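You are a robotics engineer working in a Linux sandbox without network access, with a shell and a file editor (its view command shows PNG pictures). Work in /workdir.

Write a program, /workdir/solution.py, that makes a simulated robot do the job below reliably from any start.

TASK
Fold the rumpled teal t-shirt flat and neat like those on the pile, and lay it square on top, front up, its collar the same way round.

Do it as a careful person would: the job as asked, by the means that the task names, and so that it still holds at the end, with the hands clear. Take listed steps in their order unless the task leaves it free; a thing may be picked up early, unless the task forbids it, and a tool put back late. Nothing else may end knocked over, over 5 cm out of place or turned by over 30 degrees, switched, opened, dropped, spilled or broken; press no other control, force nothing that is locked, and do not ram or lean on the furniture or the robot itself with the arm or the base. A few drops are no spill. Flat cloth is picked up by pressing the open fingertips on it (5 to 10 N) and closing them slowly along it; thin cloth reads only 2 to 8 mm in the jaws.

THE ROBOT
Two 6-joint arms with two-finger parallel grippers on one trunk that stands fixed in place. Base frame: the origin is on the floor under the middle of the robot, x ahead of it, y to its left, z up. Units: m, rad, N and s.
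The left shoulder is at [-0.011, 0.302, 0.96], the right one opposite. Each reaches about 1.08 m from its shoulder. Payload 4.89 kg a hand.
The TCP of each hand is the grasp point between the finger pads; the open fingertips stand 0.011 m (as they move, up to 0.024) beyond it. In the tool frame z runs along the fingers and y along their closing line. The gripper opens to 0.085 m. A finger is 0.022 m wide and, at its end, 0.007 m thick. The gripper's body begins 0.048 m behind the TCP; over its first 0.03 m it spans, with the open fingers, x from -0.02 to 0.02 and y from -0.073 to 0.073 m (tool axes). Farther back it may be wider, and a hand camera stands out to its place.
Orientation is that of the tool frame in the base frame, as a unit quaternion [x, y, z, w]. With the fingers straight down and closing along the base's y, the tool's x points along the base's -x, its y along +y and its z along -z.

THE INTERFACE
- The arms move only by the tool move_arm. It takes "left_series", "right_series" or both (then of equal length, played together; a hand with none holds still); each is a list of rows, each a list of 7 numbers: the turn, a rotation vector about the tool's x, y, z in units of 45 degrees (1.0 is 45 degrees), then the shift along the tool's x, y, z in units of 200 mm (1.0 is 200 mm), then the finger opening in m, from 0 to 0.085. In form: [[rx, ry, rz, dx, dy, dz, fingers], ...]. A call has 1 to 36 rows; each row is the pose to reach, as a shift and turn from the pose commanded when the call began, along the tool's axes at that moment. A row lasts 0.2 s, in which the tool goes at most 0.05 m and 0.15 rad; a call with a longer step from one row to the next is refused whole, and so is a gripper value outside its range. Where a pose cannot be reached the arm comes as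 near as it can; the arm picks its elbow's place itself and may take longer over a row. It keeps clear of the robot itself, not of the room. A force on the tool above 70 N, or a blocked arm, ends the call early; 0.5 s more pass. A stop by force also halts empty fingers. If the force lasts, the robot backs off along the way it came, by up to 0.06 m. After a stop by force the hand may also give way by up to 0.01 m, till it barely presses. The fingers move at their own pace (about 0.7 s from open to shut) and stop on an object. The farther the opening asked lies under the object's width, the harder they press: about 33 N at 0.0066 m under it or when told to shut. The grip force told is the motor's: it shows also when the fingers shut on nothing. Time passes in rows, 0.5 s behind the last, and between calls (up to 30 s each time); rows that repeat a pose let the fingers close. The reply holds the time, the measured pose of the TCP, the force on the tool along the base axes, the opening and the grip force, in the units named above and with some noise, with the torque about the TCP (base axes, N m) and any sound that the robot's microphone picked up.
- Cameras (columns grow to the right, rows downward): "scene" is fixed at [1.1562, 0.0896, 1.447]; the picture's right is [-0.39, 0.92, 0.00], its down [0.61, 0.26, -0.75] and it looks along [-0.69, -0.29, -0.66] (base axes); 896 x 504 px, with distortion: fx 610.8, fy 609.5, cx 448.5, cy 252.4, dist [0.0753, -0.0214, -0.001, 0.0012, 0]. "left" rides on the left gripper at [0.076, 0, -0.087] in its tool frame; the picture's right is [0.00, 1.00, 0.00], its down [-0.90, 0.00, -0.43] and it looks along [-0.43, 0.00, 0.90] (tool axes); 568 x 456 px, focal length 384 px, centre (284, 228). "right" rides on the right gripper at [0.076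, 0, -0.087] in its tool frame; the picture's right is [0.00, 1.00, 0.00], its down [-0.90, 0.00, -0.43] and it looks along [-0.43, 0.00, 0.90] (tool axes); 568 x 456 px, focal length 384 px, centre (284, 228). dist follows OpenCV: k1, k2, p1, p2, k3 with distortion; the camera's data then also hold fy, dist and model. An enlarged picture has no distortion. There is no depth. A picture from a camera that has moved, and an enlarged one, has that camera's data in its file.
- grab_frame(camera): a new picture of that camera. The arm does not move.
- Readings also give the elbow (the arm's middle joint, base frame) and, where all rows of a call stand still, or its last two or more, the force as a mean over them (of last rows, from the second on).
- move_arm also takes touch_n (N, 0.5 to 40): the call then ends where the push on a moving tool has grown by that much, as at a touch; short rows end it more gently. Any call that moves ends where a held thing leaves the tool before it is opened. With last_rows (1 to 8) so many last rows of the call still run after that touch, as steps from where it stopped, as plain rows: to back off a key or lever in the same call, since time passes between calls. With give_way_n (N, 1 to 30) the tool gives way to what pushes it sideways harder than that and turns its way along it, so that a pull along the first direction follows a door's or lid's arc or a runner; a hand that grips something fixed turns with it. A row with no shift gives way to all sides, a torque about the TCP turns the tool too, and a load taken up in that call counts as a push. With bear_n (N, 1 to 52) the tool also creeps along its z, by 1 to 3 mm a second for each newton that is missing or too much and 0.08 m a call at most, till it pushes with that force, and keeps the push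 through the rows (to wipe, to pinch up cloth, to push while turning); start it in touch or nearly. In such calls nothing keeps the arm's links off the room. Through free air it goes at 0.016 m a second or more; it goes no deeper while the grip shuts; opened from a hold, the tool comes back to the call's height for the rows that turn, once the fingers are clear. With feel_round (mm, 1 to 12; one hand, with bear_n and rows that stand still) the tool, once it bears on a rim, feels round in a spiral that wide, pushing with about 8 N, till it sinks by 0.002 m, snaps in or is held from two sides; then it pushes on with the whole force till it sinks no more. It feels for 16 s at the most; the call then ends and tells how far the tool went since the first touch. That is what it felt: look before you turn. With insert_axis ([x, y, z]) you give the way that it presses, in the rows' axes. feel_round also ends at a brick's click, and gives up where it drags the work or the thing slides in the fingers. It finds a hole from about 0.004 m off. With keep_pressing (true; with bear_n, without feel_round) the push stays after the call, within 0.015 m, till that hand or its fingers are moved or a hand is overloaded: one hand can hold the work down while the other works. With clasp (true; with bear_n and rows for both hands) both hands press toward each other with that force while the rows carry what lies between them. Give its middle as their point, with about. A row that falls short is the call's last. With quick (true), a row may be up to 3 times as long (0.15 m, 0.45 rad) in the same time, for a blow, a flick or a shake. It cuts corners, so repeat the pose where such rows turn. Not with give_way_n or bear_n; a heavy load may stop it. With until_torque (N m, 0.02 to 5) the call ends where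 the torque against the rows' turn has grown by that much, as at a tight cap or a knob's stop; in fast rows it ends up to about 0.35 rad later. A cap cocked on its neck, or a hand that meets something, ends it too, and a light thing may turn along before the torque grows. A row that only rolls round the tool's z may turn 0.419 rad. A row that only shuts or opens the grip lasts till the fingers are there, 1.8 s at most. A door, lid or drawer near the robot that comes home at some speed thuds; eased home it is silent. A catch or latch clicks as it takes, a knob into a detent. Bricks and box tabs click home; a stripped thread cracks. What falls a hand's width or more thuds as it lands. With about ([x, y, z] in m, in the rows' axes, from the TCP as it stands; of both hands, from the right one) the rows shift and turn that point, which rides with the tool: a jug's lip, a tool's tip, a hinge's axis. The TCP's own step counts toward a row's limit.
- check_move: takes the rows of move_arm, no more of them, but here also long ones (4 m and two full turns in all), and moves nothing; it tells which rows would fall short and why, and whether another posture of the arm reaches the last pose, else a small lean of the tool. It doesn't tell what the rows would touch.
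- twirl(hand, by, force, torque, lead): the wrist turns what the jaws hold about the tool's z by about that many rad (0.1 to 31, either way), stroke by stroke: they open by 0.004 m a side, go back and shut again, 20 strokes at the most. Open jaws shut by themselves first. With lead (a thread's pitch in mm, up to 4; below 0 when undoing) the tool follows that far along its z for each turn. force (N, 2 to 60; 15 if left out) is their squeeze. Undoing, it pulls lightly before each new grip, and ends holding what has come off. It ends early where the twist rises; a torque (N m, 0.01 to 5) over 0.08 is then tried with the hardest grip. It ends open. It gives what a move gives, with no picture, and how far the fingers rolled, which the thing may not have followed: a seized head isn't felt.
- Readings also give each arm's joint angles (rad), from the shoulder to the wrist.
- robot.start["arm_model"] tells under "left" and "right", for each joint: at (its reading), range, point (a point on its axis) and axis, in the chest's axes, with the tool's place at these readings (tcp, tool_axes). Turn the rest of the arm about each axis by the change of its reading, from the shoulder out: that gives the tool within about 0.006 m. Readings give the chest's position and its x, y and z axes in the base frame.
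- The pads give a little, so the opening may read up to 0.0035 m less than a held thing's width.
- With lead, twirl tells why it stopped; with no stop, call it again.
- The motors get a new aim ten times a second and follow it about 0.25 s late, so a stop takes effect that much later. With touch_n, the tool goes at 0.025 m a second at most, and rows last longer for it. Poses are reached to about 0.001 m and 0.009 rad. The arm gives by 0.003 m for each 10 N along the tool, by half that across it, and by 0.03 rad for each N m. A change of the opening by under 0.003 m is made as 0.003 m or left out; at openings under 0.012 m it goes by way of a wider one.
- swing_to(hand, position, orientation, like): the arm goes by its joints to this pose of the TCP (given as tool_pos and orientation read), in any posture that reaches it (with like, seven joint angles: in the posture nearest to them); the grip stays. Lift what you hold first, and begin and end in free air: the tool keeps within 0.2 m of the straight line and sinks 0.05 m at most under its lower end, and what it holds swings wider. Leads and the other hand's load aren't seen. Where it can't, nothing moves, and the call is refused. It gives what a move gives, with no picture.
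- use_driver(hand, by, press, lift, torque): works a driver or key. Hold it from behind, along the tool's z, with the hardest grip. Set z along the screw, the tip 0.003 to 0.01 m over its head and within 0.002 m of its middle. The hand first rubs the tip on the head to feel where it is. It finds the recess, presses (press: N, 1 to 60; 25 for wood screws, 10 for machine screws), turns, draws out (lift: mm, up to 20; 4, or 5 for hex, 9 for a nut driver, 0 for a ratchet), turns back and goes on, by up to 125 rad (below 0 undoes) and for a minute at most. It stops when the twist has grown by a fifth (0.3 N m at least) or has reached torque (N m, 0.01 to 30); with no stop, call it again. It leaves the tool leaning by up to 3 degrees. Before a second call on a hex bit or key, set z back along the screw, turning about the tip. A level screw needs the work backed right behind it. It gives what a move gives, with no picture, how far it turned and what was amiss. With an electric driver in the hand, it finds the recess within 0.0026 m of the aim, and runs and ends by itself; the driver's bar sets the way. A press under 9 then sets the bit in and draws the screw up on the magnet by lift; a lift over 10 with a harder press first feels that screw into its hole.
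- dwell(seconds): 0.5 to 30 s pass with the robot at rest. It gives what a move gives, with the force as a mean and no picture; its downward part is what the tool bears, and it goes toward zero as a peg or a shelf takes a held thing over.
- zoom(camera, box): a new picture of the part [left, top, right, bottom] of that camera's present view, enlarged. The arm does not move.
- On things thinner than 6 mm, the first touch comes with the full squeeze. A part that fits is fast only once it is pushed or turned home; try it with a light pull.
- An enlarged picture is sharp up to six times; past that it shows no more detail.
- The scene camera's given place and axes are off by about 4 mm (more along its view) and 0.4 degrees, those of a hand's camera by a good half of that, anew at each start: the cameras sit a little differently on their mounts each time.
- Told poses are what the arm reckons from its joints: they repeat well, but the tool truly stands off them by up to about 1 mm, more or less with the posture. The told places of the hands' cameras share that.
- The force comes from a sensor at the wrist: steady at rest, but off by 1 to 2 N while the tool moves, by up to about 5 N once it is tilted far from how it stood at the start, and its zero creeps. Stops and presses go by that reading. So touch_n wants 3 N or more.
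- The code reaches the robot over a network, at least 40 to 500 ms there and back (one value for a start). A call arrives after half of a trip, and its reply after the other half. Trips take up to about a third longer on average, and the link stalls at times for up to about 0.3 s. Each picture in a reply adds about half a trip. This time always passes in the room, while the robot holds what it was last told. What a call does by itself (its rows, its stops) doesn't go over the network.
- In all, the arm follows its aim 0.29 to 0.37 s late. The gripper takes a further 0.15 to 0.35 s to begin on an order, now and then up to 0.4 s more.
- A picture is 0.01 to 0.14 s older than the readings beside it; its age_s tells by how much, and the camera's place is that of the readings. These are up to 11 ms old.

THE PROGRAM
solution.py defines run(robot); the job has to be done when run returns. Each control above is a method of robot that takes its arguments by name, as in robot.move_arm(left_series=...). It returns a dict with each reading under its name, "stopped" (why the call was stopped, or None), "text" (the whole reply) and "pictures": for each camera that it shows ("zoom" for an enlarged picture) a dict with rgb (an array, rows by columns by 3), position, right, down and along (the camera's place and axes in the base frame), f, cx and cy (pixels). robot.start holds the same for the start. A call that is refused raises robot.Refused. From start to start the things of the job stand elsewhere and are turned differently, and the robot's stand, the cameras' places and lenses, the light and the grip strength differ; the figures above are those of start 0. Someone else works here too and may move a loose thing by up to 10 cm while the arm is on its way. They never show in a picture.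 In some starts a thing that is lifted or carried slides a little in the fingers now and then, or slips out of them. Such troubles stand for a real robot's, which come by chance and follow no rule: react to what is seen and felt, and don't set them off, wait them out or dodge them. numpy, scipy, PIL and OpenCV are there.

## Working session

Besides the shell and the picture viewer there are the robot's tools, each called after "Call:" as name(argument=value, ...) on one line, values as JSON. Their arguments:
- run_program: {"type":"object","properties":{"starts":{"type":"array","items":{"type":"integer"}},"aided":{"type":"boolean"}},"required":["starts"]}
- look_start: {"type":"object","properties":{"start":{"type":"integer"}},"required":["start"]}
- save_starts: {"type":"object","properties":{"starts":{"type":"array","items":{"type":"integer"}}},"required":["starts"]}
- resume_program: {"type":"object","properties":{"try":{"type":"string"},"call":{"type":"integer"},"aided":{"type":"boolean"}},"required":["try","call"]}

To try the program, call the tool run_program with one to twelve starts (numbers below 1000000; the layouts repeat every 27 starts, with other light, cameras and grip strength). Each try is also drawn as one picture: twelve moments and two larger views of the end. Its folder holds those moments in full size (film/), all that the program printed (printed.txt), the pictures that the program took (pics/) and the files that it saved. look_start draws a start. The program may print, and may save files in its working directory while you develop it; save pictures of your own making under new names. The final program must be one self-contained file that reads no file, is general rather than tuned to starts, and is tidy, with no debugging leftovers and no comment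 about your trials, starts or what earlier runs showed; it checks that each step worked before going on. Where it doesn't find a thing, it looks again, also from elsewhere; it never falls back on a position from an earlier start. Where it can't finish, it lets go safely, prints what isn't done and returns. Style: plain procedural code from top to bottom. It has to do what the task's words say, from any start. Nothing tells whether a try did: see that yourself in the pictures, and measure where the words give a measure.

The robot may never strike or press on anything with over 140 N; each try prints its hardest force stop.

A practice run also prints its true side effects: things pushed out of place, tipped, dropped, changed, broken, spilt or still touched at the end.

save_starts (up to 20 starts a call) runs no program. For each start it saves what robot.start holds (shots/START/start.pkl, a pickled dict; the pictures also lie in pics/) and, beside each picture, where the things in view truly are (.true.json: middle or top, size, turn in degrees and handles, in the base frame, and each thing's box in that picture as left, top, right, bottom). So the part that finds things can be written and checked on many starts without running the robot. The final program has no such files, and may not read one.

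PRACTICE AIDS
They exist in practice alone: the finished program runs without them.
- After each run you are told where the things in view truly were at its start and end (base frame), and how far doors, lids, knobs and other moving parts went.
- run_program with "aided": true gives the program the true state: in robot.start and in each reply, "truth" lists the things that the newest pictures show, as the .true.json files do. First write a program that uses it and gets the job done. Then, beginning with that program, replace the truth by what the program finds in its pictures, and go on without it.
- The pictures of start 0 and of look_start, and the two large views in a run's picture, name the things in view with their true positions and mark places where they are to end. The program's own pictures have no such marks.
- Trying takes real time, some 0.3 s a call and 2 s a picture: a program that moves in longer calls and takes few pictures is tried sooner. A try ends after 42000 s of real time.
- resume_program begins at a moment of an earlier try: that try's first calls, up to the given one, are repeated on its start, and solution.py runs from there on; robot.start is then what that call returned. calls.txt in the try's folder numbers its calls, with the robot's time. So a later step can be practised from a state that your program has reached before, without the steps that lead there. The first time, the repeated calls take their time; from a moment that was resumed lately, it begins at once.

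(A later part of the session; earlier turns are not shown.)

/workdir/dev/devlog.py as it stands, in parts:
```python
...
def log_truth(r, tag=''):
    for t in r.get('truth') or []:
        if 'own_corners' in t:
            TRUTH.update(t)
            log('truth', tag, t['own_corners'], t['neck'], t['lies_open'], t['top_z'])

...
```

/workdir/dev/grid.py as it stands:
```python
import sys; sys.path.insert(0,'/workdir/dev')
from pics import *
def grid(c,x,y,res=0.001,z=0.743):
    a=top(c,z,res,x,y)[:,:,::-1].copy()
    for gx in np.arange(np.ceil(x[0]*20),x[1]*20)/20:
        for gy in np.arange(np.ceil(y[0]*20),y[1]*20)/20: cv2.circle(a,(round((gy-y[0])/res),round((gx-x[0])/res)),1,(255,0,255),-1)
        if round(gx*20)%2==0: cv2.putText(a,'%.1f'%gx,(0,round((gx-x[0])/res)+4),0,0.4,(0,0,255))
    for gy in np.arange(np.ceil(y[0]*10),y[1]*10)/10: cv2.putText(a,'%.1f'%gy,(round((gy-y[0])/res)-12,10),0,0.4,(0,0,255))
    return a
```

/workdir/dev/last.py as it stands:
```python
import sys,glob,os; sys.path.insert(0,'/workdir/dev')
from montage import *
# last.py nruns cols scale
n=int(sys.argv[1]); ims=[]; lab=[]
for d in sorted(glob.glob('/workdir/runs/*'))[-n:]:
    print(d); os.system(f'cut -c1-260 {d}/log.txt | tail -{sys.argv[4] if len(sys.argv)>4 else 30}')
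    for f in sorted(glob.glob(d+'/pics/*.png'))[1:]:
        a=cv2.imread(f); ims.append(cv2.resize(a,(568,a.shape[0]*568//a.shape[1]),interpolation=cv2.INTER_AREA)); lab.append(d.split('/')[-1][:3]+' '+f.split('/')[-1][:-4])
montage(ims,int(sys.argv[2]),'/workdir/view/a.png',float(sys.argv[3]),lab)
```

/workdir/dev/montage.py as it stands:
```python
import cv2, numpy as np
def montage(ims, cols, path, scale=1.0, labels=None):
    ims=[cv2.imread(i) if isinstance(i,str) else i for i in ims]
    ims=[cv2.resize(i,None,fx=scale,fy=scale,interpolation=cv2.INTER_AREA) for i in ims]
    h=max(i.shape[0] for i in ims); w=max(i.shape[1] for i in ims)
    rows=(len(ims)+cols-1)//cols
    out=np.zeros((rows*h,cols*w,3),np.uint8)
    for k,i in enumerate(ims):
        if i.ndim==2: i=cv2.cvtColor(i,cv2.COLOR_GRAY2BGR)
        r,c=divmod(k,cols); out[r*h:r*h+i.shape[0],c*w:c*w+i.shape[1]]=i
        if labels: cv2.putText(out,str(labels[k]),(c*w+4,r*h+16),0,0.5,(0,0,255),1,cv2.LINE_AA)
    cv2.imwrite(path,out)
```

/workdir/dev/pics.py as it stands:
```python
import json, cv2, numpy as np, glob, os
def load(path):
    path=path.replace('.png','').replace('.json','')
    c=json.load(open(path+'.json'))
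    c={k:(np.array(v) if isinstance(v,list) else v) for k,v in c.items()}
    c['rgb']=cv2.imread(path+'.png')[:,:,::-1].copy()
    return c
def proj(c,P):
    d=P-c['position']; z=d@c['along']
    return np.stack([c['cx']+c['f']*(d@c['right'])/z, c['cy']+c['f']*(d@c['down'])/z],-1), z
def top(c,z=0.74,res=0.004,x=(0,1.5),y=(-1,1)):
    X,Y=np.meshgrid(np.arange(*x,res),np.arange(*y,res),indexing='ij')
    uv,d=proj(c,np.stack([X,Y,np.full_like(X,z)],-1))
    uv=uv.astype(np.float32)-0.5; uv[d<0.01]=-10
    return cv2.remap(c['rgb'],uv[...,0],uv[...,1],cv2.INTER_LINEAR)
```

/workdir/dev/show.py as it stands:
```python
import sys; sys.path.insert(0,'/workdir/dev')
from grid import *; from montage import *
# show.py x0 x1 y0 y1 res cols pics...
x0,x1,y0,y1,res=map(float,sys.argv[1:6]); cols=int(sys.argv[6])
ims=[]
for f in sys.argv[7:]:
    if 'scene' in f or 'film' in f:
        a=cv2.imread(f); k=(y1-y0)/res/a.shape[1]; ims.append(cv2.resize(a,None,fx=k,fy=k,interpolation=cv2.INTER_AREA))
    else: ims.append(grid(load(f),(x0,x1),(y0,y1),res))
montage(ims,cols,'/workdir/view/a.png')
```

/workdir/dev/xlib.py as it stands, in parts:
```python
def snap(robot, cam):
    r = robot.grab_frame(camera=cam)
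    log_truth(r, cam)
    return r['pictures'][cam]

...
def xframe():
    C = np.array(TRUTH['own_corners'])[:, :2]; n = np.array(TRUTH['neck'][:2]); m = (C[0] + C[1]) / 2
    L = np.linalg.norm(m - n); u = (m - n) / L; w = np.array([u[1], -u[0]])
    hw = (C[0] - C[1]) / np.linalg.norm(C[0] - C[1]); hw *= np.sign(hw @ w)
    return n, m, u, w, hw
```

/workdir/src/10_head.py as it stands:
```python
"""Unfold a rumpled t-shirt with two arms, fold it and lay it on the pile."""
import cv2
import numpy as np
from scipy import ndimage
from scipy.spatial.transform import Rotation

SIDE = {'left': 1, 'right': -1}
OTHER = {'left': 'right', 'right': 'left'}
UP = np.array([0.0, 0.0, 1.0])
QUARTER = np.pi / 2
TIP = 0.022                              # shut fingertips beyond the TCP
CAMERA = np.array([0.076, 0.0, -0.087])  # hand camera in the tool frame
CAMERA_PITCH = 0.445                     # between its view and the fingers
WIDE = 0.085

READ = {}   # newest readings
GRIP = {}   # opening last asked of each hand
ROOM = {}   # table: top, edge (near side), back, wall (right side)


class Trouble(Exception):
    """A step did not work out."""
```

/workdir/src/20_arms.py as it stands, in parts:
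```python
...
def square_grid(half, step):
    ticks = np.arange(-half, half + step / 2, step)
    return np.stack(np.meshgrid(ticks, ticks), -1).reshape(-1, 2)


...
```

```bash
cd /workdir && python3 -u dev/last.py 1 2 0.9
```

```text
/workdir/runs/024_start3
[  325   89.9] move 10 q   l [0.505 0.171 0.743] ln[0. 0.] off 0.001 F[-0.5, -0.7, 2.2] w0.0399 g0.3 r [ 0.507 -0.436  0.743] ln[-0.  0.] off 0.001 F[0.3, 0.1, 0.9] w0.0399 g0.2 
[  348   92.1] move 1    l [0.506 0.171 0.745] ln[ 0. -0.] off 0.001 F[-0.9, -0.4, 5.8] w0.0044 g15.9 r [ 0.508 -0.437  0.745] ln[ 0.01 -0.  ] off 0.001 F[0.4, 0.2, 2.2] w0.0036 g8.8 
[  400   96.8] move 18    l [0.519 0.171 0.753] ln[-0.  0.] off 0.001 F[0.0, -0.3, 2.3] w0.0041 g37.1 r [ 0.522 -0.437  0.753] ln[-0.  0.] off 0.001 F[0.4, 0.5, 0.5] w0.0036 g8.5 
[  416   98.4] move 1    l [0.519 0.171 0.752] ln[-0.  0.] off 0.001 F[-0.2, -0.4, 0.1] w0.0348 g0.0 r [ 0.522 -0.437  0.753] ln[-0.  0.] off 0.001 F[-0.1, 0.1, 0.0] w0.0348 g0.1 
[  423  100.9] move 8 q   l [0.501 0.151 1.2  ] ln[-0. -0.] off 0.002 F[-0.5, -1.0, 0.0] w0.0852 g0.1 r [ 0.5   -0.171  1.31 ] ln[-0.24  0.  ] off 0.001 F[0.0, -0.1, -0.7] w0.0848 g0.0 
[  423  100.9] truth right [[0.686, 0.192, 0.742], [0.587, 0.193, 0.742], [0.614, -0.35, 0.741], [0.613, -0.324, 0.743]] [0.635, -0.476, 0.742] 0.49 0.78
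[  431  104.0] move 10 q   l [ 0.522 -0.131  0.743] ln[ 0. -0.] off 0.001 F[-0.1, 0.4, 0.8] w0.0396 g0.0 r [ 0.762 -0.131  0.743] ln[-0.01  0.  ] off 0.001 F[-1.2, -0.6, 4.2] w0.0408 g0.5 
[  451  105.9] move 1    l [ 0.521 -0.131  0.744] ln[-0. -0.] off 0.000 F[-0.6, -0.2, 2.4] w0.0095 g1.4 r [ 0.763 -0.131  0.745] ln[ 0.01 -0.  ] off 0.001 F[-0.1, 0.7, 5.8] w0.0032 g36.4 
[  526  112.6] move 29    l [0.701 0.505 1.172] ln[ 0.01 -0.  ] off 0.003 F[-0.6, -0.9, 0.5] w0.0027 g10.5 r [0.7   0.264 1.168] ln[0.32 0.42] off 0.002 F[0.3, -0.2, -1.1] w0.0027 g36.7 
[  529  112.6] truth scene [[0.714, 0.282, 0.856], [0.709, 0.486, 0.84], [0.707, 0.456, 0.892], [0.687, 0.32, 0.919]] [0.654, 0.37, 0.821] 0.11 1.187
[  579  116.7] move 14    l [0.359 0.507 0.801] ln[-0.08 -0.09] off 0.001 F[0.3, -0.8, 0.7] w0.0027 g11.2 r [0.362 0.267 0.8  ] ln[0.1 0. ] off 0.003 F[0.8, 0.0, 1.1] w0.0027 g37.0 
[  600  118.3] move 1    l [0.359 0.507 0.801] ln[-0.08 -0.09] off 0.000 F[-0.5, -1.0, 0.6] w0.0348 g0.0 r [0.362 0.267 0.8  ] ln[0.1 0. ] off 0.000 F[-0.1, 0.2, 0.3] w0.0348 g0.1 
[  613  121.4] move 11 q   l [0.52  0.386 1.12 ] ln[-0.35  0.  ] off 0.001 F[-0.4, -0.8, 1.1] w0.0852 g0.0 r [ 0.491 -0.014  0.861] ln[-0.    0.81] off 0.001 F[0.6, 0.0, -0.3] w0.0852 g0.1 
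[  614  121.4] truth left [[0.671, 0.283, 0.781], [0.662, 0.481, 0.781], [0.619, 0.458, 0.803], [0.603, 0.324, 0.784]] [0.645, 0.372, 0.781] 0.28 0.824
[  615  121.4] truth right [[0.671, 0.283, 0.781], [0.662, 0.481, 0.781], [0.619, 0.458, 0.803], [0.603, 0.324, 0.784]] [0.645, 0.372, 0.781] 0.28 0.824
```

View /workdir/view/a.png

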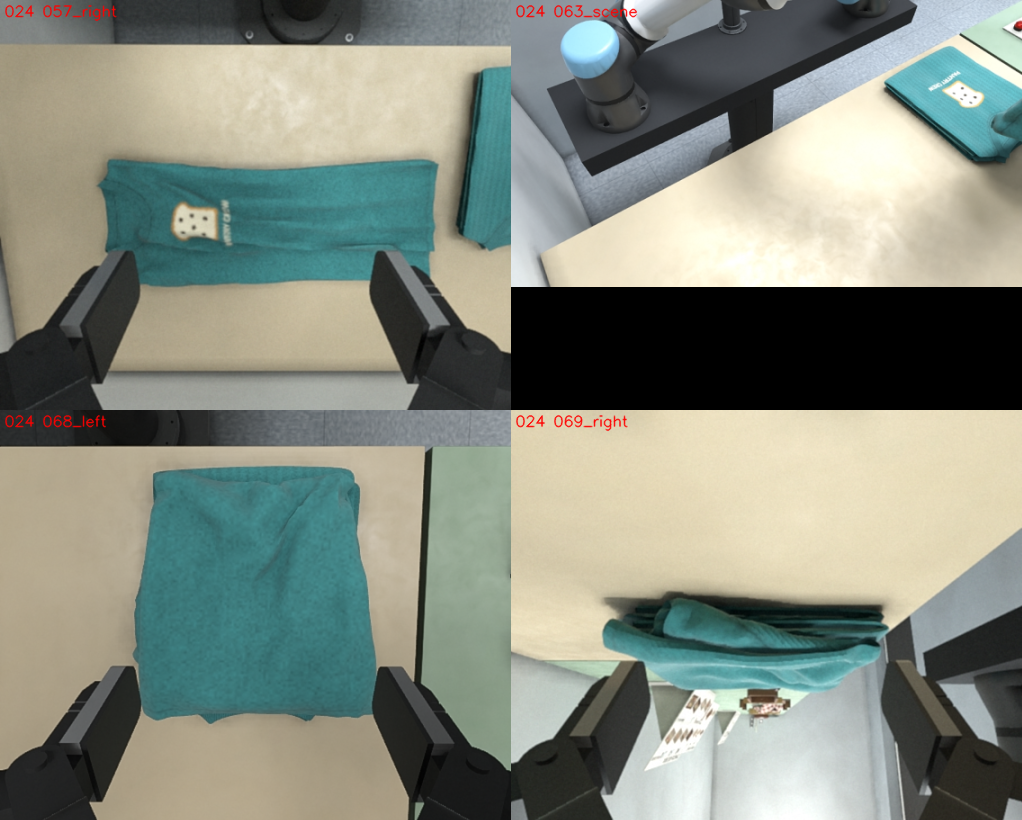

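```bash
cd /workdir && cat > src/30_sight.py <<'EOF'

# ---------------------------------------------------------------- sight

CELL = 0.002
MAP_X, MAP_Y = np.arange(0.05, 1.45, CELL), np.arange(-0.9, 0.9, CELL)


def cell_xy(cells):
    return np.asarray(cells) * CELL + [MAP_X[0], MAP_Y[0]]


def xy_cell(xy):
    cells = np.rint((np.asarray(xy) - [MAP_X[0], MAP_Y[0]]) / CELL).astype(int)
    return tuple(np.moveaxis(np.clip(cells, 0, [len(MAP_X) - 1, len(MAP_Y) - 1]), -1, 0))


def disc(radius):
    size = 2 * round(radius / CELL) + 1
    return cv2.getStructuringElement(cv2.MORPH_ELLIPSE, (size, size))


def picture(robot, hand):
    reply = robot.grab_frame(camera=hand)
    log_truth(reply, hand)  #dev
    return develop(reply['pictures'][hand], hand)


def develop(shot, hand):
    """Add to a hand camera's picture what is teal in it and what the open fingers leave in sight."""
    rgb = cv2.GaussianBlur(shot['rgb'].astype(np.float32), (0, 0), 0.8)
    excess = rgb[..., 1] - rgb[..., 0]
    teal = (excess > 0.19 * (rgb[..., 1] + rgb[..., 0])) & (excess > 8)
    rows, columns = np.indices(teal.shape)
    clear = (rows < shot['cy'] + 0.1 * shot['f']) | (abs(columns - shot['cx']) < 0.29 * shot['f'])
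    centre = np.array([shot['cx'], shot['cy']]) - 0.5 + SQUINT[hand]
    frame = np.array([shot['right'], shot['down'], shot['along']])
    lens = np.array([[shot['f'], 0, centre[0]], [0, shot['f'], centre[1]], [0, 0, 1]])
    return {'rgb': rgb, 'teal': teal & clear, 'clear': clear, 'eye': np.array(shot['position']), 'matrix': lens @ frame}


def on_level(view, layer, z):
    """A layer of a view, drawn on the map as if all of it lay at height z."""
    warp = view['matrix'] @ np.column_stack([[CELL, 0, 0], [0, CELL, 0], [MAP_X[0], MAP_Y[0], z] - view['eye']])[:, [1, 0, 2]]
    return cv2.warpPerspective(view[layer].astype(np.float32), warp, (len(MAP_Y), len(MAP_X)),
                               flags=cv2.INTER_LINEAR | cv2.WARP_INVERSE_MAP)


def patches(views, z):
    """The teal patches on the map, largest first: their cells, outline, middle and the holes that a print makes."""
    teal = sum((on_level(view, 'teal', z) > 0.45).astype(np.uint8) for view in views)
    seen = sum((on_level(view, 'clear', z) > 0.55).astype(np.uint8) for view in views)
    mask = cv2.morphologyEx(((teal > 0) & (teal >= seen)).astype(np.uint8), cv2.MORPH_OPEN, disc(0.002))
    unseen = cv2.dilate((seen == 0).astype(np.uint8), disc(0.004))
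    found = []
    for contour in cv2.findContours(mask, cv2.RETR_EXTERNAL, cv2.CHAIN_APPROX_NONE)[0]:
        area = cv2.contourArea(contour) * CELL ** 2
        if area > 0.008:
            cells = cv2.drawContours(np.zeros_like(mask), [contour], 0, 1, -1)
            rim = contour[:, 0, ::-1]
            found.append({'cells': cells, 'area': area, 'outline': cell_xy(rim), 'middle': middle_of(cells),
                          'print': cv2.morphologyEx(cells & ~mask, cv2.MORPH_OPEN, disc(0.006)),
                          'cut': unseen[tuple(rim.T)].sum() * CELL})
    return sorted(found, key=lambda patch: -patch['area'])


def middle_of(cells):
    moments = cv2.moments(cells, True)
    return cell_xy([moments['m01'] / moments['m00'], moments['m10'] / moments['m00']])

EOF
sed -i "s/^ROOM = {}.*/ROOM = {}   # table: top, edge (near side), back, wall (right side)\nSQUINT = {}  # by how many pixels each hand camera looks beside its told axis/" src/10_head.py
cat > dev/env.py <<'EOF'
import sys,glob; sys.path.insert(0,'/workdir/dev')
for f in sorted(glob.glob('/workdir/src/*.py'))+['/workdir/dev/devlog.py']: exec(compile(open(f).read(),f,'exec'))
from pics import load
from montage import montage
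log=print
READ['chest position']=[0,0,0.96]; SQUINT.update(left=np.zeros(2),right=np.zeros(2)); ROOM.update(wall=-0.70, edge=0.30, back=1.0, top=0.74)
def V(path): return develop(load(path),'left' if 'left' in path else 'right')
EOF
cat > dev/t2.py <<'EOF'
exec(open('/workdir/dev/env.py').read())
ims=[]
for i in range(12):
    d=f'runs/017_start{i}/pics/'
    out=[]
    for a,b in (('006_left','009_left'),('007_right','010_right')):
        P=[patches([V(d+n)],0.779) for n in (a,b)]
        P=[(max if 'left' in a else min)(p,key=lambda q:q['middle'][1]) for p in P]
        out+=[(P[0]['middle']-P[1]['middle'])*500,[round(p['cut'],2) for p in P]]
        if 'left' in a and all(p['print'].any() for p in P): out+=['print',(middle_of(P[0]['print'])-middle_of(P[1]['print']))*500]
    print(i,*out)
    for n in ('002_left','003_right'):
        v=V(d+n); a=v['rgb'][...,::-1].astype(np.uint8).copy(); a[v['teal']]=(0,0,255); a[~v['clear']]//=2; ims.append(a)
montage(ims,6,'view/a.png',0.4)
t=time.time(); v=V(d+n); print(time.time()-t); patches([v,v],0.74); print(time.time()-t)
EOF
python3 dev/t2.py
```

```text
0 [11.571  0.392] [0.0, 0.27] print [-0.434 -1.737] [ 25.238 -21.46 ] [0.23, 0.2]
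1 [10.444 -0.806] [0.0, 0.27] print [ 1.155 -3.247] [-2.403 -4.231] [0.18, 0.05]
2 [15.066  1.284] [0.0, 0.31] print [-0.555 -3.791] [-7.671  3.146] [0.16, 0.0]Traceback (most recent call last):
  File "/workdir/dev/t2.py", line 7, in <module>
    P=[patches([V(d+n)],0.779) for n in (a,b)]
                ~^^^^^
  File "<string>", line 7, in V
  File "/workdir/dev/pics.py", line 4, in load
    c=json.load(open(path+'.json'))
                ~~~~^^^^^^^^^^^^^^
FileNotFoundError: [Errno 2] No such file or directory: 'runs/017_start3/pics/006_left.json'
```

View /workdir/view/a.png

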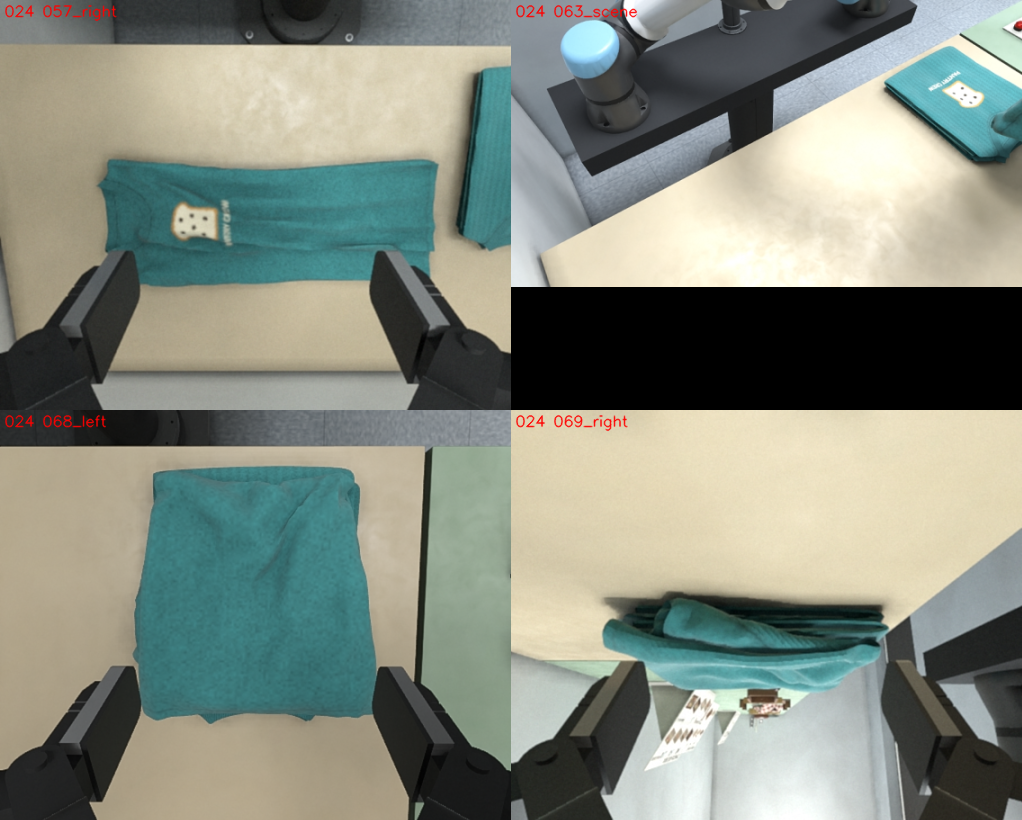

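```bash
cd /workdir && cat >> src/30_sight.py <<'EOF'

def squint_between(one, other, z):
    """A camera's pointing error in pixels, from two views straight down from one spot, half a turn apart."""
    both = (on_level(one, 'clear', z) > 0.9) & (on_level(other, 'clear', z) > 0.9)
    first, second = (cv2.GaussianBlur(on_level(view, 'teal', z), (0, 0), 2) for view in (one, other))
    rim = np.argwhere((cv2.erode(both.astype(np.uint8), np.ones((31, 31))) > 0) & (abs(first - 0.5) < 0.45))[::3]
    if len(rim) < 100:
        return None
    shift = np.zeros(2)
    for grid in square_grid(12, 2), square_grid(1.5, 0.25):
        there = ndimage.map_coordinates(second, (rim + (shift + grid)[:, None]).T, order=1)
        misfit = abs(there.T - first[tuple(rim.T)]).mean(1)
        shift = shift + grid[np.argmin(misfit)]
    if misfit.min() > 0.08:
        return None
    below = [0, 0, z - other['eye'][2]]
    seen, meant = other['matrix'] @ (below + np.r_[shift * CELL / 2, 0]), other['matrix'] @ below
    return seen[:2] / seen[2] - meant[:2] / meant[2]


def first_step(profile, start, direction):
    """Index of the first clear change of colour along a profile, or of its last part in sight."""
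    step = abs(np.log((profile[4:] + 10) / (profile[:-4] + 10))).max(1)
    index = start
    while 2 < index < len(step) and not step[index - 2] > 0.07:
        index += direction
    while 2 < index < len(step) and step[index - 2 + direction] > step[index - 2]:
        index += direction
    return index


def table_bounds(views, inside):
    """Where the table's plain top ends, going out from a point on it: the near edge, the back and the right side."""
    colour = np.full((len(MAP_X), len(MAP_Y), 3), np.nan, np.float32)
    for view in views:
        view['bare'] = view['clear'] & (cv2.dilate(view['teal'].astype(np.uint8), np.ones((41, 41))) == 0)
        bare = on_level(view, 'bare', ROOM['top']) > 0.99
        colour[bare] = on_level(view, 'rgb', ROOM['top'])[bare]
    row, column = xy_cell(inside)
    along_x = np.ma.median(np.ma.masked_invalid(colour[:, column - 40:column + 200:4]), 1).filled(np.nan)
    near, far = first_step(along_x, row, -1), first_step(along_x, row, 1)
    along_y = np.ma.median(np.ma.masked_invalid(colour[near + 10:far - 10:4]), 0).filled(np.nan)
    return {'edge': MAP_X[near], 'back': MAP_X[far], 'wall': MAP_Y[first_step(along_y, column, -1)]}

EOF
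cat > dev/t2.py <<'EOF'
exec(open('/workdir/dev/env.py').read())
ims=[]
for i in range(12):
    d=f'runs/017_start{i}/pics/'
    F={h:sorted(glob.glob(d+f'*_{h}.png'))[1:] for h in SIDE}
    out=[]
    for h in SIDE:
        SQUINT[h]=np.zeros(2)
        s=squint_between(V(F[h][1]),V(F[h][2]),0.76)
        if s is not None: SQUINT[h]=s
        out+=[s,squint_between(V(F[h][1]),V(F[h][2]),0.76)]
    l,r=V(F['left'][0]),V(F['right'][0])
    heap=min(patches([r],0.74),key=lambda p:p['middle'][1]); pile=max(patches([V(F['left'][1])],0.779),key=lambda p:p['area'])
    b=table_bounds([r],heap['middle'])
    rect=cv2.minAreaRect(pile['outline'].astype(np.float32))
    print(i,*out,np.array(list(b.values())),np.array(rect[0]),np.array(rect[1]),round(rect[2]),middle_of(pile['print'])-rect[0])
    for v in (r,l):
        a=v['rgb'][...,::-1].astype(np.uint8).copy(); a[v['teal']]=(0,0,255); a[~v['clear']]//=2; ims.append(a)
montage(ims,6,'view/a.png',0.33)
t=time.time(); v=V(F['left'][0]); print(time.time()-t); patches([v,v],0.74); print(time.time()-t)
EOF
python3 dev/t2.py
```

```text
0 [-1.06 -0.23] [-0.889  0.442] [-1.543 -0.623] [-1.084  0.46 ] [ 0.596  1.442 -0.592] [0.802 0.484] [0.345 0.271] 1 [-0.018 -0.001]
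1 [-2.011  0.521] [-0.929  1.385] [-0.154 -0.155] [-0.154 -0.   ] [ 0.596  1.442 -0.6  ] [0.806 0.481] [0.345 0.272] 1 [-0.018 -0.   ]
2 [-0.61   2.014] [ 0.155 -0.001] [1.534 2.484] [0. 0.] [ 0.446  1.142 -0.602] [0.661 0.485] [0.35  0.272] 0 [-0.019 -0.003]
3 [0.052 0.486] [0.269 0.217] [ 0.781 -2.315] [-0.767 -1.548] [ 0.294  0.988 -0.708] [0.513 0.387] [0.349 0.272] 1 [-0.022 -0.003]
4 [-2.011  0.468] [-0.    -0.155] [ 1.243 -1.08 ] [0. 0.] [ 0.398  1.08  -0.59 ] [0.609 0.485] [0.344 0.271] 1 [-0.019 -0.003]
5 [1.404 2.006] [-0.154  0.156] [-1.238  0.618] [0. 0.] [ 0.596  1.442 -0.488] [0.803 0.485] [0.349 0.276] 2 [-0.01 -0.  ]
6 [-1.902 -0.729] [-1.526  0.462] [ 1.552 -1.386] [ 0.16  -1.546] [ 0.544  1.442 -0.49 ] [0.752 0.434] [0.345 0.272] 2 [-0.016 -0.004]
7 [-0.144  1.704] [0. 0.] [-0.316 -1.236] [0. 0.] [ 0.054  0.892 -0.41 ] [0.415 0.488] [0.351 0.272] 1 [-0.028 -0.002]
8 [-0.778 -0.801] [-0.908 -0.195] [ 0.772 -0.778] [-0.003 -0.775] [ 0.594  1.442 -0.602] [0.802 0.484] [0.346 0.273] 1 [-0.015 -0.002]
9 [ 0.619 -0.773] [-0.     0.155] [0.155 0.155] [0. 0.] [ 0.298  0.992 -0.59 ] [0.512 0.488] [0.354 0.275] 1 [-0.024 -0.002]
10 [-0.78  -1.079] [0.001 0.155] [ 1.396 -2.939] [0. 0.] [ 0.494  1.442 -0.652] [0.707 0.435] [0.346 0.273] 1 [-0.02  -0.001]
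11 [-0.605 -0.13 ] [-0.486  0.054] [-1.855 -0.304] [-1.08   0.775] [ 0.4    1.1   -0.486] [0.61  0.435] [0.349 0.273] 1 [-0.022 -0.   ]
0.01066446304321289
0.02124500274658203
```

View /workdir/view/a.png

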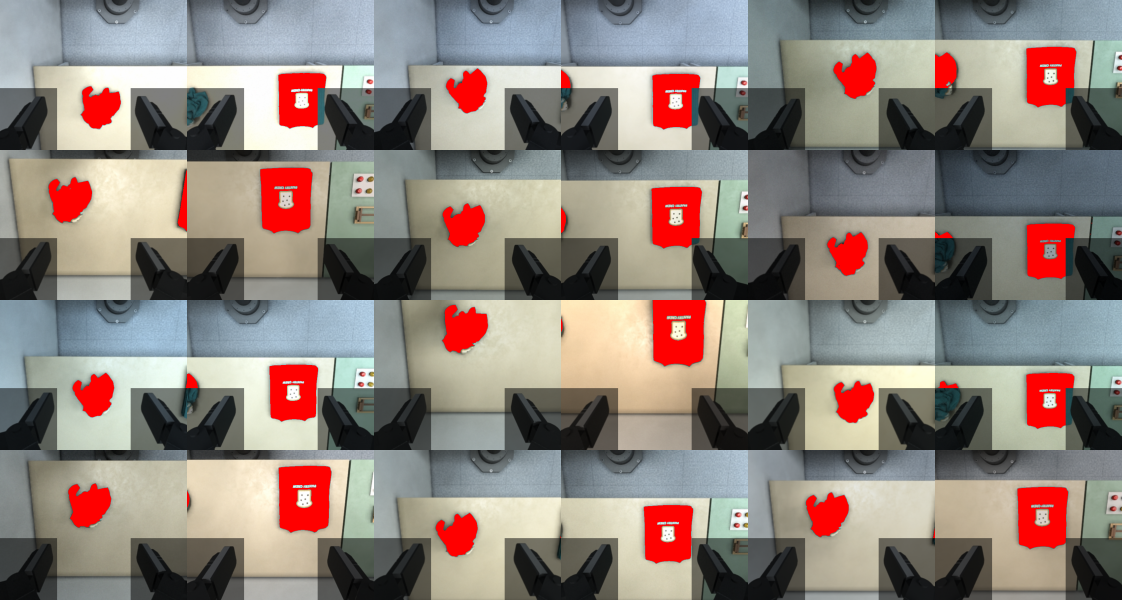

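```bash
cd /workdir && cat > dev/t3.py <<'EOF'
exec(open('/workdir/dev/env.py').read())
ims=[]
for i,h in ((3,'right'),(1,'left'),(6,'left'),(11,'right')):
    d=f'runs/017_start{i}/pics/'
    F=sorted(glob.glob(d+f'*_{h}.png'))[1:]
    SQUINT[h]=np.zeros(2)
    for k in range(4):
        a,b=V(F[1]),V(F[2]); s=squint_between(a,b,0.76); print(i,h,a['eye'],b['eye'],a['matrix'][2],b['matrix'][2],s); SQUINT[h]=SQUINT[h]+s
print(square_grid(1.5,0.25).shape,square_grid(12,2).shape)
EOF
python3 dev/t3.py; python3 -c "import cv2,scipy,numpy; print(cv2.__version__,scipy.__version__,numpy.__version__)"
```

```text
3 right [ 0.552 -0.25   1.381] [ 0.519 -0.252  1.381] [-0.011 -0.    -1.   ] [-0.002  0.004 -1.   ] [ 0.781 -2.315]
3 right [ 0.552 -0.25   1.381] [ 0.519 -0.252  1.381] [-0.011 -0.    -1.   ] [-0.002  0.004 -1.   ] [-0.767 -1.548]
3 right [ 0.552 -0.25   1.381] [ 0.519 -0.252  1.381] [-0.011 -0.    -1.   ] [-0.002  0.004 -1.   ] [-1.235 -0.468]
3 right [ 0.552 -0.25   1.381] [ 0.519 -0.252  1.381] [-0.011 -0.    -1.   ] [-0.002  0.004 -1.   ] [-0.774  0.461]
1 left [0.549 0.358 1.38 ] [0.579 0.362 1.38 ] [-0.002  0.003 -1.   ] [ 0.007 -0.001 -1.   ] [-2.011  0.521]
1 left [0.549 0.358 1.38 ] [0.579 0.362 1.38 ] [-0.002  0.003 -1.   ] [ 0.007 -0.001 -1.   ] [-0.929  1.385]
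1 left [0.549 0.358 1.38 ] [0.579 0.362 1.38 ] [-0.002  0.003 -1.   ] [ 0.007 -0.001 -1.   ] [0.045 1.276]
1 left [0.549 0.358 1.38 ] [0.579 0.362 1.38 ] [-0.002  0.003 -1.   ] [ 0.007 -0.001 -1.   ] [0.628 0.767]
6 left [0.55  0.358 1.38 ] [0.579 0.362 1.379] [-0.005  0.006 -1.   ] [-0.     0.004 -1.   ] [-1.902 -0.729]
6 left [0.55  0.358 1.38 ] [0.579 0.362 1.379] [-0.005  0.006 -1.   ] [-0.     0.004 -1.   ] [-1.526  0.462]
6 left [0.55  0.358 1.38 ] [0.579 0.362 1.379] [-0.005  0.006 -1.   ] [-0.     0.004 -1.   ] [-0.716  1.113]
6 left [0.55  0.358 1.38 ] [0.579 0.362 1.379] [-0.005  0.006 -1.   ] [-0.     0.004 -1.   ] [0.106 0.974]
11 right [ 0.553 -0.25   1.381] [ 0.519 -0.252  1.381] [-0.006  0.004 -1.   ] [-0.001  0.007 -1.   ] [-1.855 -0.304]
11 right [ 0.553 -0.25   1.381] [ 0.519 -0.252  1.381] [-0.006  0.004 -1.   ] [-0.001  0.007 -1.   ] [-1.08   0.775]
11 right [ 0.553 -0.25   1.381] [ 0.519 -0.252  1.381] [-0.006  0.004 -1.   ] [-0.001  0.007 -1.   ] [-0.152  0.927]
11 right [ 0.553 -0.25   1.381] [ 0.519 -0.252  1.381] [-0.006  0.004 -1.   ] [-0.001  0.007 -1.   ] [0.465 0.462]
(169, 2) (169, 2)
4.12.0 1.16.1 2.3.5
```

```bash
cd /workdir && python3 - <<'EOF'
s=open('src/30_sight.py').read()
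a=s.index('def first_step')
s=s[:a]+'''def first_seam(colour, start, direction):
    """Going from a row of a colour map, the first row where the colour changes all along it, else the last row."""
    change = np.ma.masked_invalid(colour[4:] - colour[:-4])
    seam = np.pad(abs(np.ma.median(change, 1)).max(1).filled(0) * (change[..., 0].count(1) > 8), 2)[start::direction]
    first = np.argmax(seam > 0.06) if seam.max() > 0.06 else len(seam) - 1
    return start + direction * (first + np.argmax(seam[first:first + 4]))


def table_bounds(views, inside):
    """Where the table's plain top ends, going out from a point on it: the near edge, the back and the right side."""
    colour = np.full((len(MAP_X), len(MAP_Y), 3), np.nan, np.float32)
    for view in views:
        view['bare'] = view['clear'] & (cv2.dilate(view['teal'].astype(np.uint8), np.ones((25, 25))) == 0)
        bare = on_level(view, 'bare', ROOM['top']) > 0.99
        colour[bare] = np.log(on_level(view, 'rgb', ROOM['top'])[bare] + 10)
    row, column = xy_cell(inside)
    near, far = (first_seam(colour[:, column - 40:column + 200:4], row, direction) for direction in (-1, 1))
    side = first_seam(colour[near + 10:far - 10:4].swapaxes(0, 1), column, -1)
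    return {'edge': MAP_X[near], 'back': MAP_X[far], 'wall': MAP_Y[side]}

'''
s=s.replace('''    colour = np.full((len(MAP_X), len(MAP_Y), 3), np.nan, np.float32)
    for view in views:
        view['bare'] = view['clear'] & (cv2.dilate(view['teal'].astype(np.uint8), np.ones((25, 25))) == 0)
        bare = on_level(view, 'bare', ROOM['top']) > 0.99
        colour[bare] = np.log(on_level(view, 'rgb', ROOM['top'])[bare] + 10)
''','''    view['bare'] = view['clear'] & (cv2.dilate(view['teal'].astype(np.uint8), np.ones((25, 25))) == 0)
    colour = np.log(on_level(view, 'rgb', ROOM['top']) + 10)
    colour[on_level(view, 'bare', ROOM['top']) < 0.99] = np.nan
''').replace('def table_bounds(views,','def table_bounds(view,')
open('src/30_sight.py','w').write(s)
EOF
cat > dev/t2.py <<'EOF'
exec(open('/workdir/dev/env.py').read())
import json
ims=[]
for i in range(12):
    d=f'runs/017_start{i}/pics/'
    F=sorted(glob.glob(d+f'*_right.png'))[1:]
    r=V(F[0]); heap=min(patches([r],0.745),key=lambda p:p['middle'][1])
    print(i,np.array(list(table_bounds(r,heap['middle']).values())),end=' ')
    C=[t for f in glob.glob(f'shots/{i}/pics/*.true.json') for t in json.load(open(f))['things'] if 'own_corners' in t][0]['own_corners']
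    if i in (0,1,3,7,9):
      for v in (r,V(F[3])):
        a=on_level(v,'rgb',0.745)[...,::-1].astype(np.uint8); m=xy_cell(heap['middle']); o=np.array(m)-[115,110]
        a=cv2.resize(a[o[0]:o[0]+200,o[1]:o[1]+220],None,fx=1.5,fy=1.5,interpolation=cv2.INTER_CUBIC)
        for c in np.array(C)[[0,2]]: cv2.circle(a,tuple(((np.array(xy_cell(c[:2]))-o)*1.5).astype(int)[::-1]),2,(0,0,255),-1)
        ims.append(a)
montage(ims[::2]+ims[1::2],5,'view/a.png',1)
EOF
python3 dev/t2.py
```

```text
0 [ 0.594  1.448 -0.6  ] 1 [ 0.596  1.448 -0.594] 2 [ 0.452  1.126 -0.592] 3 [ 0.29   0.982 -0.698] 4 [ 0.396  1.078 -0.588] 5 [ 0.598  1.448 -0.596] 6 [ 0.54   1.448 -0.644] 7 [ 0.05   0.874 -0.592] 8 [ 0.594  1.448 -0.594] 9 [ 0.298  0.98  -0.59 ] 10 [ 0.488  1.448 -0.644] 11 [ 0.4    1.092 -0.648] 
```

View /workdir/view/a.png

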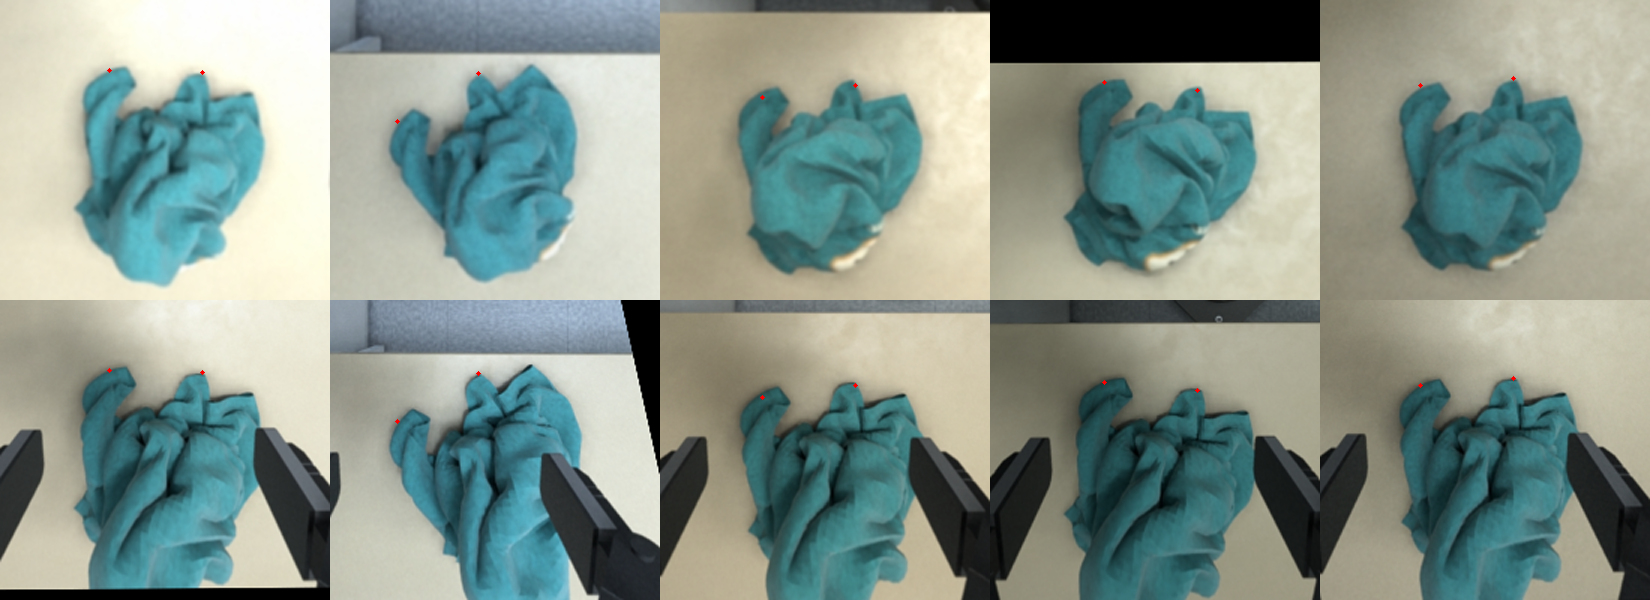

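```bash
cd /workdir && sed -n '/^def run/,$p' runs/006_start3/solution.py | cut -c1-220; cut -c1-200 runs/006_start3/log.txt | head -24; python3 dev/show.py 0.28 1.0 -0.7 0.35 0.002 3 runs/006_start3/pics/018_left.png runs/006_start3/pics/023_right.png runs/009_start3/pics/049_right.png runs/010_start3/pics/*_right.png runs/011_start3/pics/*_right.png; ls runs/01[013]_start3/pics/*right.png
```

```text
def run(robot):
    note(robot.start)
    v = {3: 0, 9: 1, 13: 2, 11: 3, 15: 4, 16: 5}[int(os.getcwd().split('start')[-1])]
    t = shirt_truth(robot.start)
    look = turn(0, -0.3, 0)
    if v < 3:
        kr, kl = [(2, 0), (0, 3), (2, 3)][v]
        if v == 1:
            go(robot, {'right': ([0.42, -0.45, 1.1], None, None)})
        xy, a = tip(t, kr); pinch(robot, 'right', xy, a, v)
        go(robot, {'right': ([*xy, 0.80], None, None)}, {'right': ([xy[0], xy[1] - 0.08, 0.82], None, None)})
        xy, a = tip(t, kl); pinch(robot, 'left', xy, a, v)
        go(robot, {'left': ([*xy, 0.82], None, None)}, {'left': ([0.5, 0.05, 1.3], turn(0, 0.6, -np.pi / 2), None), 'right': ([0.5, -0.25, 1.3], turn(0, 0.3, np.pi / 2), None)})
        snap(robot, 'scene')
        d = 0.24 if v < 2 else 0.36
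        go(robot, {'left': ([0.5, d, 1.45], None, None), 'right': ([0.5, -d, 1.45], None, None)})
        snap(robot, 'scene')
        r = go(robot, {'left': ([0.5, d + 0.15, 1.45], None, None), 'right': ([0.5, -d - 0.05, 1.45], None, None)}, touch_n=4)
        snap(robot, 'scene'); snap(robot, 'left')
        w = pose('left')[0][1] - pose('right')[0][1] - 0.01
        yl, yr = -0.42 + w, -0.42
        at = lambda x, z, g=None: {'left': ([x, yl, z], turn(), g), 'right': ([x, yr, z], turn(), g)}
        go(robot, at(0.3, 1.42), at(0.6, 1.0), at(0.85, 0.79))
        go(robot, at(0.85, 0.79, 0.06))
        go(robot, at(0.85, 0.9, 0.085), {'left': ([0.55, 0.2, 1.35], look, None), 'right': ([0.55, -0.2, 1.35], look, None)}, quick=True)
        snap(robot, 'right'); snap(robot, 'left')
    else:
        xy, a = tip(t, [0, 2, 3][v - 3]); pinch(robot, 'right', xy, a, v - 3)
        side = turn(-np.pi / 2, 1.13, -np.pi / 2)
        go(robot, {'right': ([*xy, 0.9], None, None)}, {'right': ([0.55, -0.2, 1.72], turn(0, 1.4, 0.2), None), 'left': ([0.55, 0.5, 1.2], side, None)}, hold=4)
        snap(robot, 'left'); snap(robot, 'scene')
        go(robot, {'left': ([0.3, 0.3, 1.1], turn(-1.1, 1.13, -1.1), None)}, quick=True)
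        snap(robot, 'left')
        go(robot, {'left': ([0.75, 0.3, 1.1], turn(-1.9, 1.13, -1.9), None)}, quick=True)
        snap(robot, 'left')
[   11    1.6] move 4 {'quick': True}  r [ 0.425 -0.473  0.776] off 0.001 F[0.1, -0.2, 0.1] w0.0503 g0.0 ["right joints allow a turn about the tool's z of: [3.491, -2.443]"]
[   58    3.2] move 1 {'touch_n': 4} stopped in row 1 (right hand): the force on the tool changed by as much as was asked; the commanded pose now lies on the row's line, as far along as the tool got r
[  300   11.2] move 7 {'bear_n': 7}  r [ 0.425 -0.473  0.767] off 0.003 F[-0.7, 0.4, 6.2] w0.0083 g4.1 ["right joints allow a turn about the tool's z of: [3.491, -2.443]"]
[  368   13.4] move 3   r [ 0.424 -0.553  0.818] off 0.002 F[0.0, 0.8, -0.2] w0.0053 g30.8 ["right joints allow a turn about the tool's z of: [3.665, -2.269]"]
[  449   15.6] move 7 {'quick': True}  l [ 0.409 -0.354  0.775] off 0.000 F[-0.4, -0.4, 1.2] w0.0503 g0.2 ["left joints allow a turn about the tool's z of: [3.665, -2.269]"]
[  506   17.2] move 1 {'touch_n': 4} stopped in row 1 (left hand): the force on the tool changed by as much as was asked; the commanded pose now lies on the row's line, as far along as the tool got l 
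[  630   20.6] move 7 {'bear_n': 7}  l [ 0.409 -0.354  0.765] off 0.002 F[-0.4, 0.7, 6.6] w0.0041 g32.8 ["left joints allow a turn about the tool's z of: [3.665, -2.269]"]
[  759   24.7] move 16   l [0.504 0.051 1.297] off 0.005 F[1.6, -1.4, 0.1] w0.0041 g32.9 r [ 0.5   -0.25   1.299] off 0.001 F[0.1, -0.2, -1.5] w0.0053 g30.1 ["left joints allow a turn about the tool's
[  767   24.7] snap scene [[0.489, 0.037, 1.276], [0.44, -0.03, 0.883], [0.48, -0.244, 1.279], [0.525, 0.006, 0.741]] [0.5, -0.266, 0.948] 0.13 1.303
[  820   27.0] move 6   l [0.499 0.239 1.448] off 0.002 F[0.9, -1.7, 0.4] w0.0041 g32.2 r [ 0.5   -0.241  1.45 ] off 0.001 F[0.4, 0.0, -1.2] w0.0053 g30.4 ["left joints allow a turn about the tool's z
[  825   27.0] snap scene [[0.485, 0.225, 1.427], [0.436, 0.055, 1.064], [0.48, -0.234, 1.43], [0.525, 0.098, 0.911]] [0.503, -0.216, 1.096] 0.17 1.454
[  963   34.2] move 4 {'touch_n': 4}  l [0.5   0.391 1.45 ] off 0.001 F[0.7, -2.0, 0.3] w0.0041 g32.2 r [ 0.5   -0.289  1.45 ] off 0.001 F[0.1, 0.8, -1.0] w0.0053 g30.5 ["left joints allow a turn abou
[  965   34.2] snap scene [[0.486, 0.376, 1.429], [0.489, 0.097, 1.128], [0.48, -0.283, 1.429], [0.528, 0.15, 0.957]] [0.508, -0.186, 1.107] 0.13 1.455
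[  968   34.2] snap left [[0.486, 0.376, 1.429], [0.489, 0.096, 1.128], [0.48, -0.283, 1.429], [0.528, 0.15, 0.957]] [0.508, -0.187, 1.107] 0.13 1.455
[ 1017   40.6] move 24   l [0.847 0.248 0.789] off 0.003 F[-0.8, -1.8, 0.9] w0.0036 g32.7 r [ 0.85  -0.419  0.789] off 0.001 F[-0.5, 0.1, -0.2] w0.0053 g29.8 ["left joints allow a turn about the tool'
[ 1030   42.3] move 1   l [0.851 0.251 0.791] off 0.002 F[-0.8, -0.6, 0.7] w0.0597 g0.1 r [ 0.85 -0.42  0.79] off 0.001 F[-0.3, 0.2, 0.1] w0.06 g0.1 ["left joints allow a turn about the tool's z of: [
[ 1039   44.7] move 6 {'quick': True}  l [0.551 0.199 1.35 ] off 0.002 F[0.0, -1.3, 0.6] w0.0852 g0.1 r [ 0.55  -0.2    1.351] off 0.001 F[0.0, -0.1, -0.3] w0.0852 g0.0 ["left joints allow a turn abou
[ 1039   44.7] snap right [[0.84, 0.267, 0.765], [0.577, -0.032, 0.764], [0.837, -0.415, 0.766], [0.505, 0.023, 0.741]] [0.565, -0.322, 0.742] 0.6 0.779
[ 1040   44.7] snap left [[0.84, 0.267, 0.765], [0.577, -0.032, 0.764], [0.837, -0.415, 0.766], [0.505, 0.023, 0.741]] [0.565, -0.322, 0.742] 0.6 0.779
runs/010_start3/pics/039_right.png
runs/010_start3/pics/050_right.png
runs/011_start3/pics/040_right.png
runs/011_start3/pics/050_right.png
runs/013_start3/pics/040_right.png
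runs/013_start3/pics/050_right.png
```

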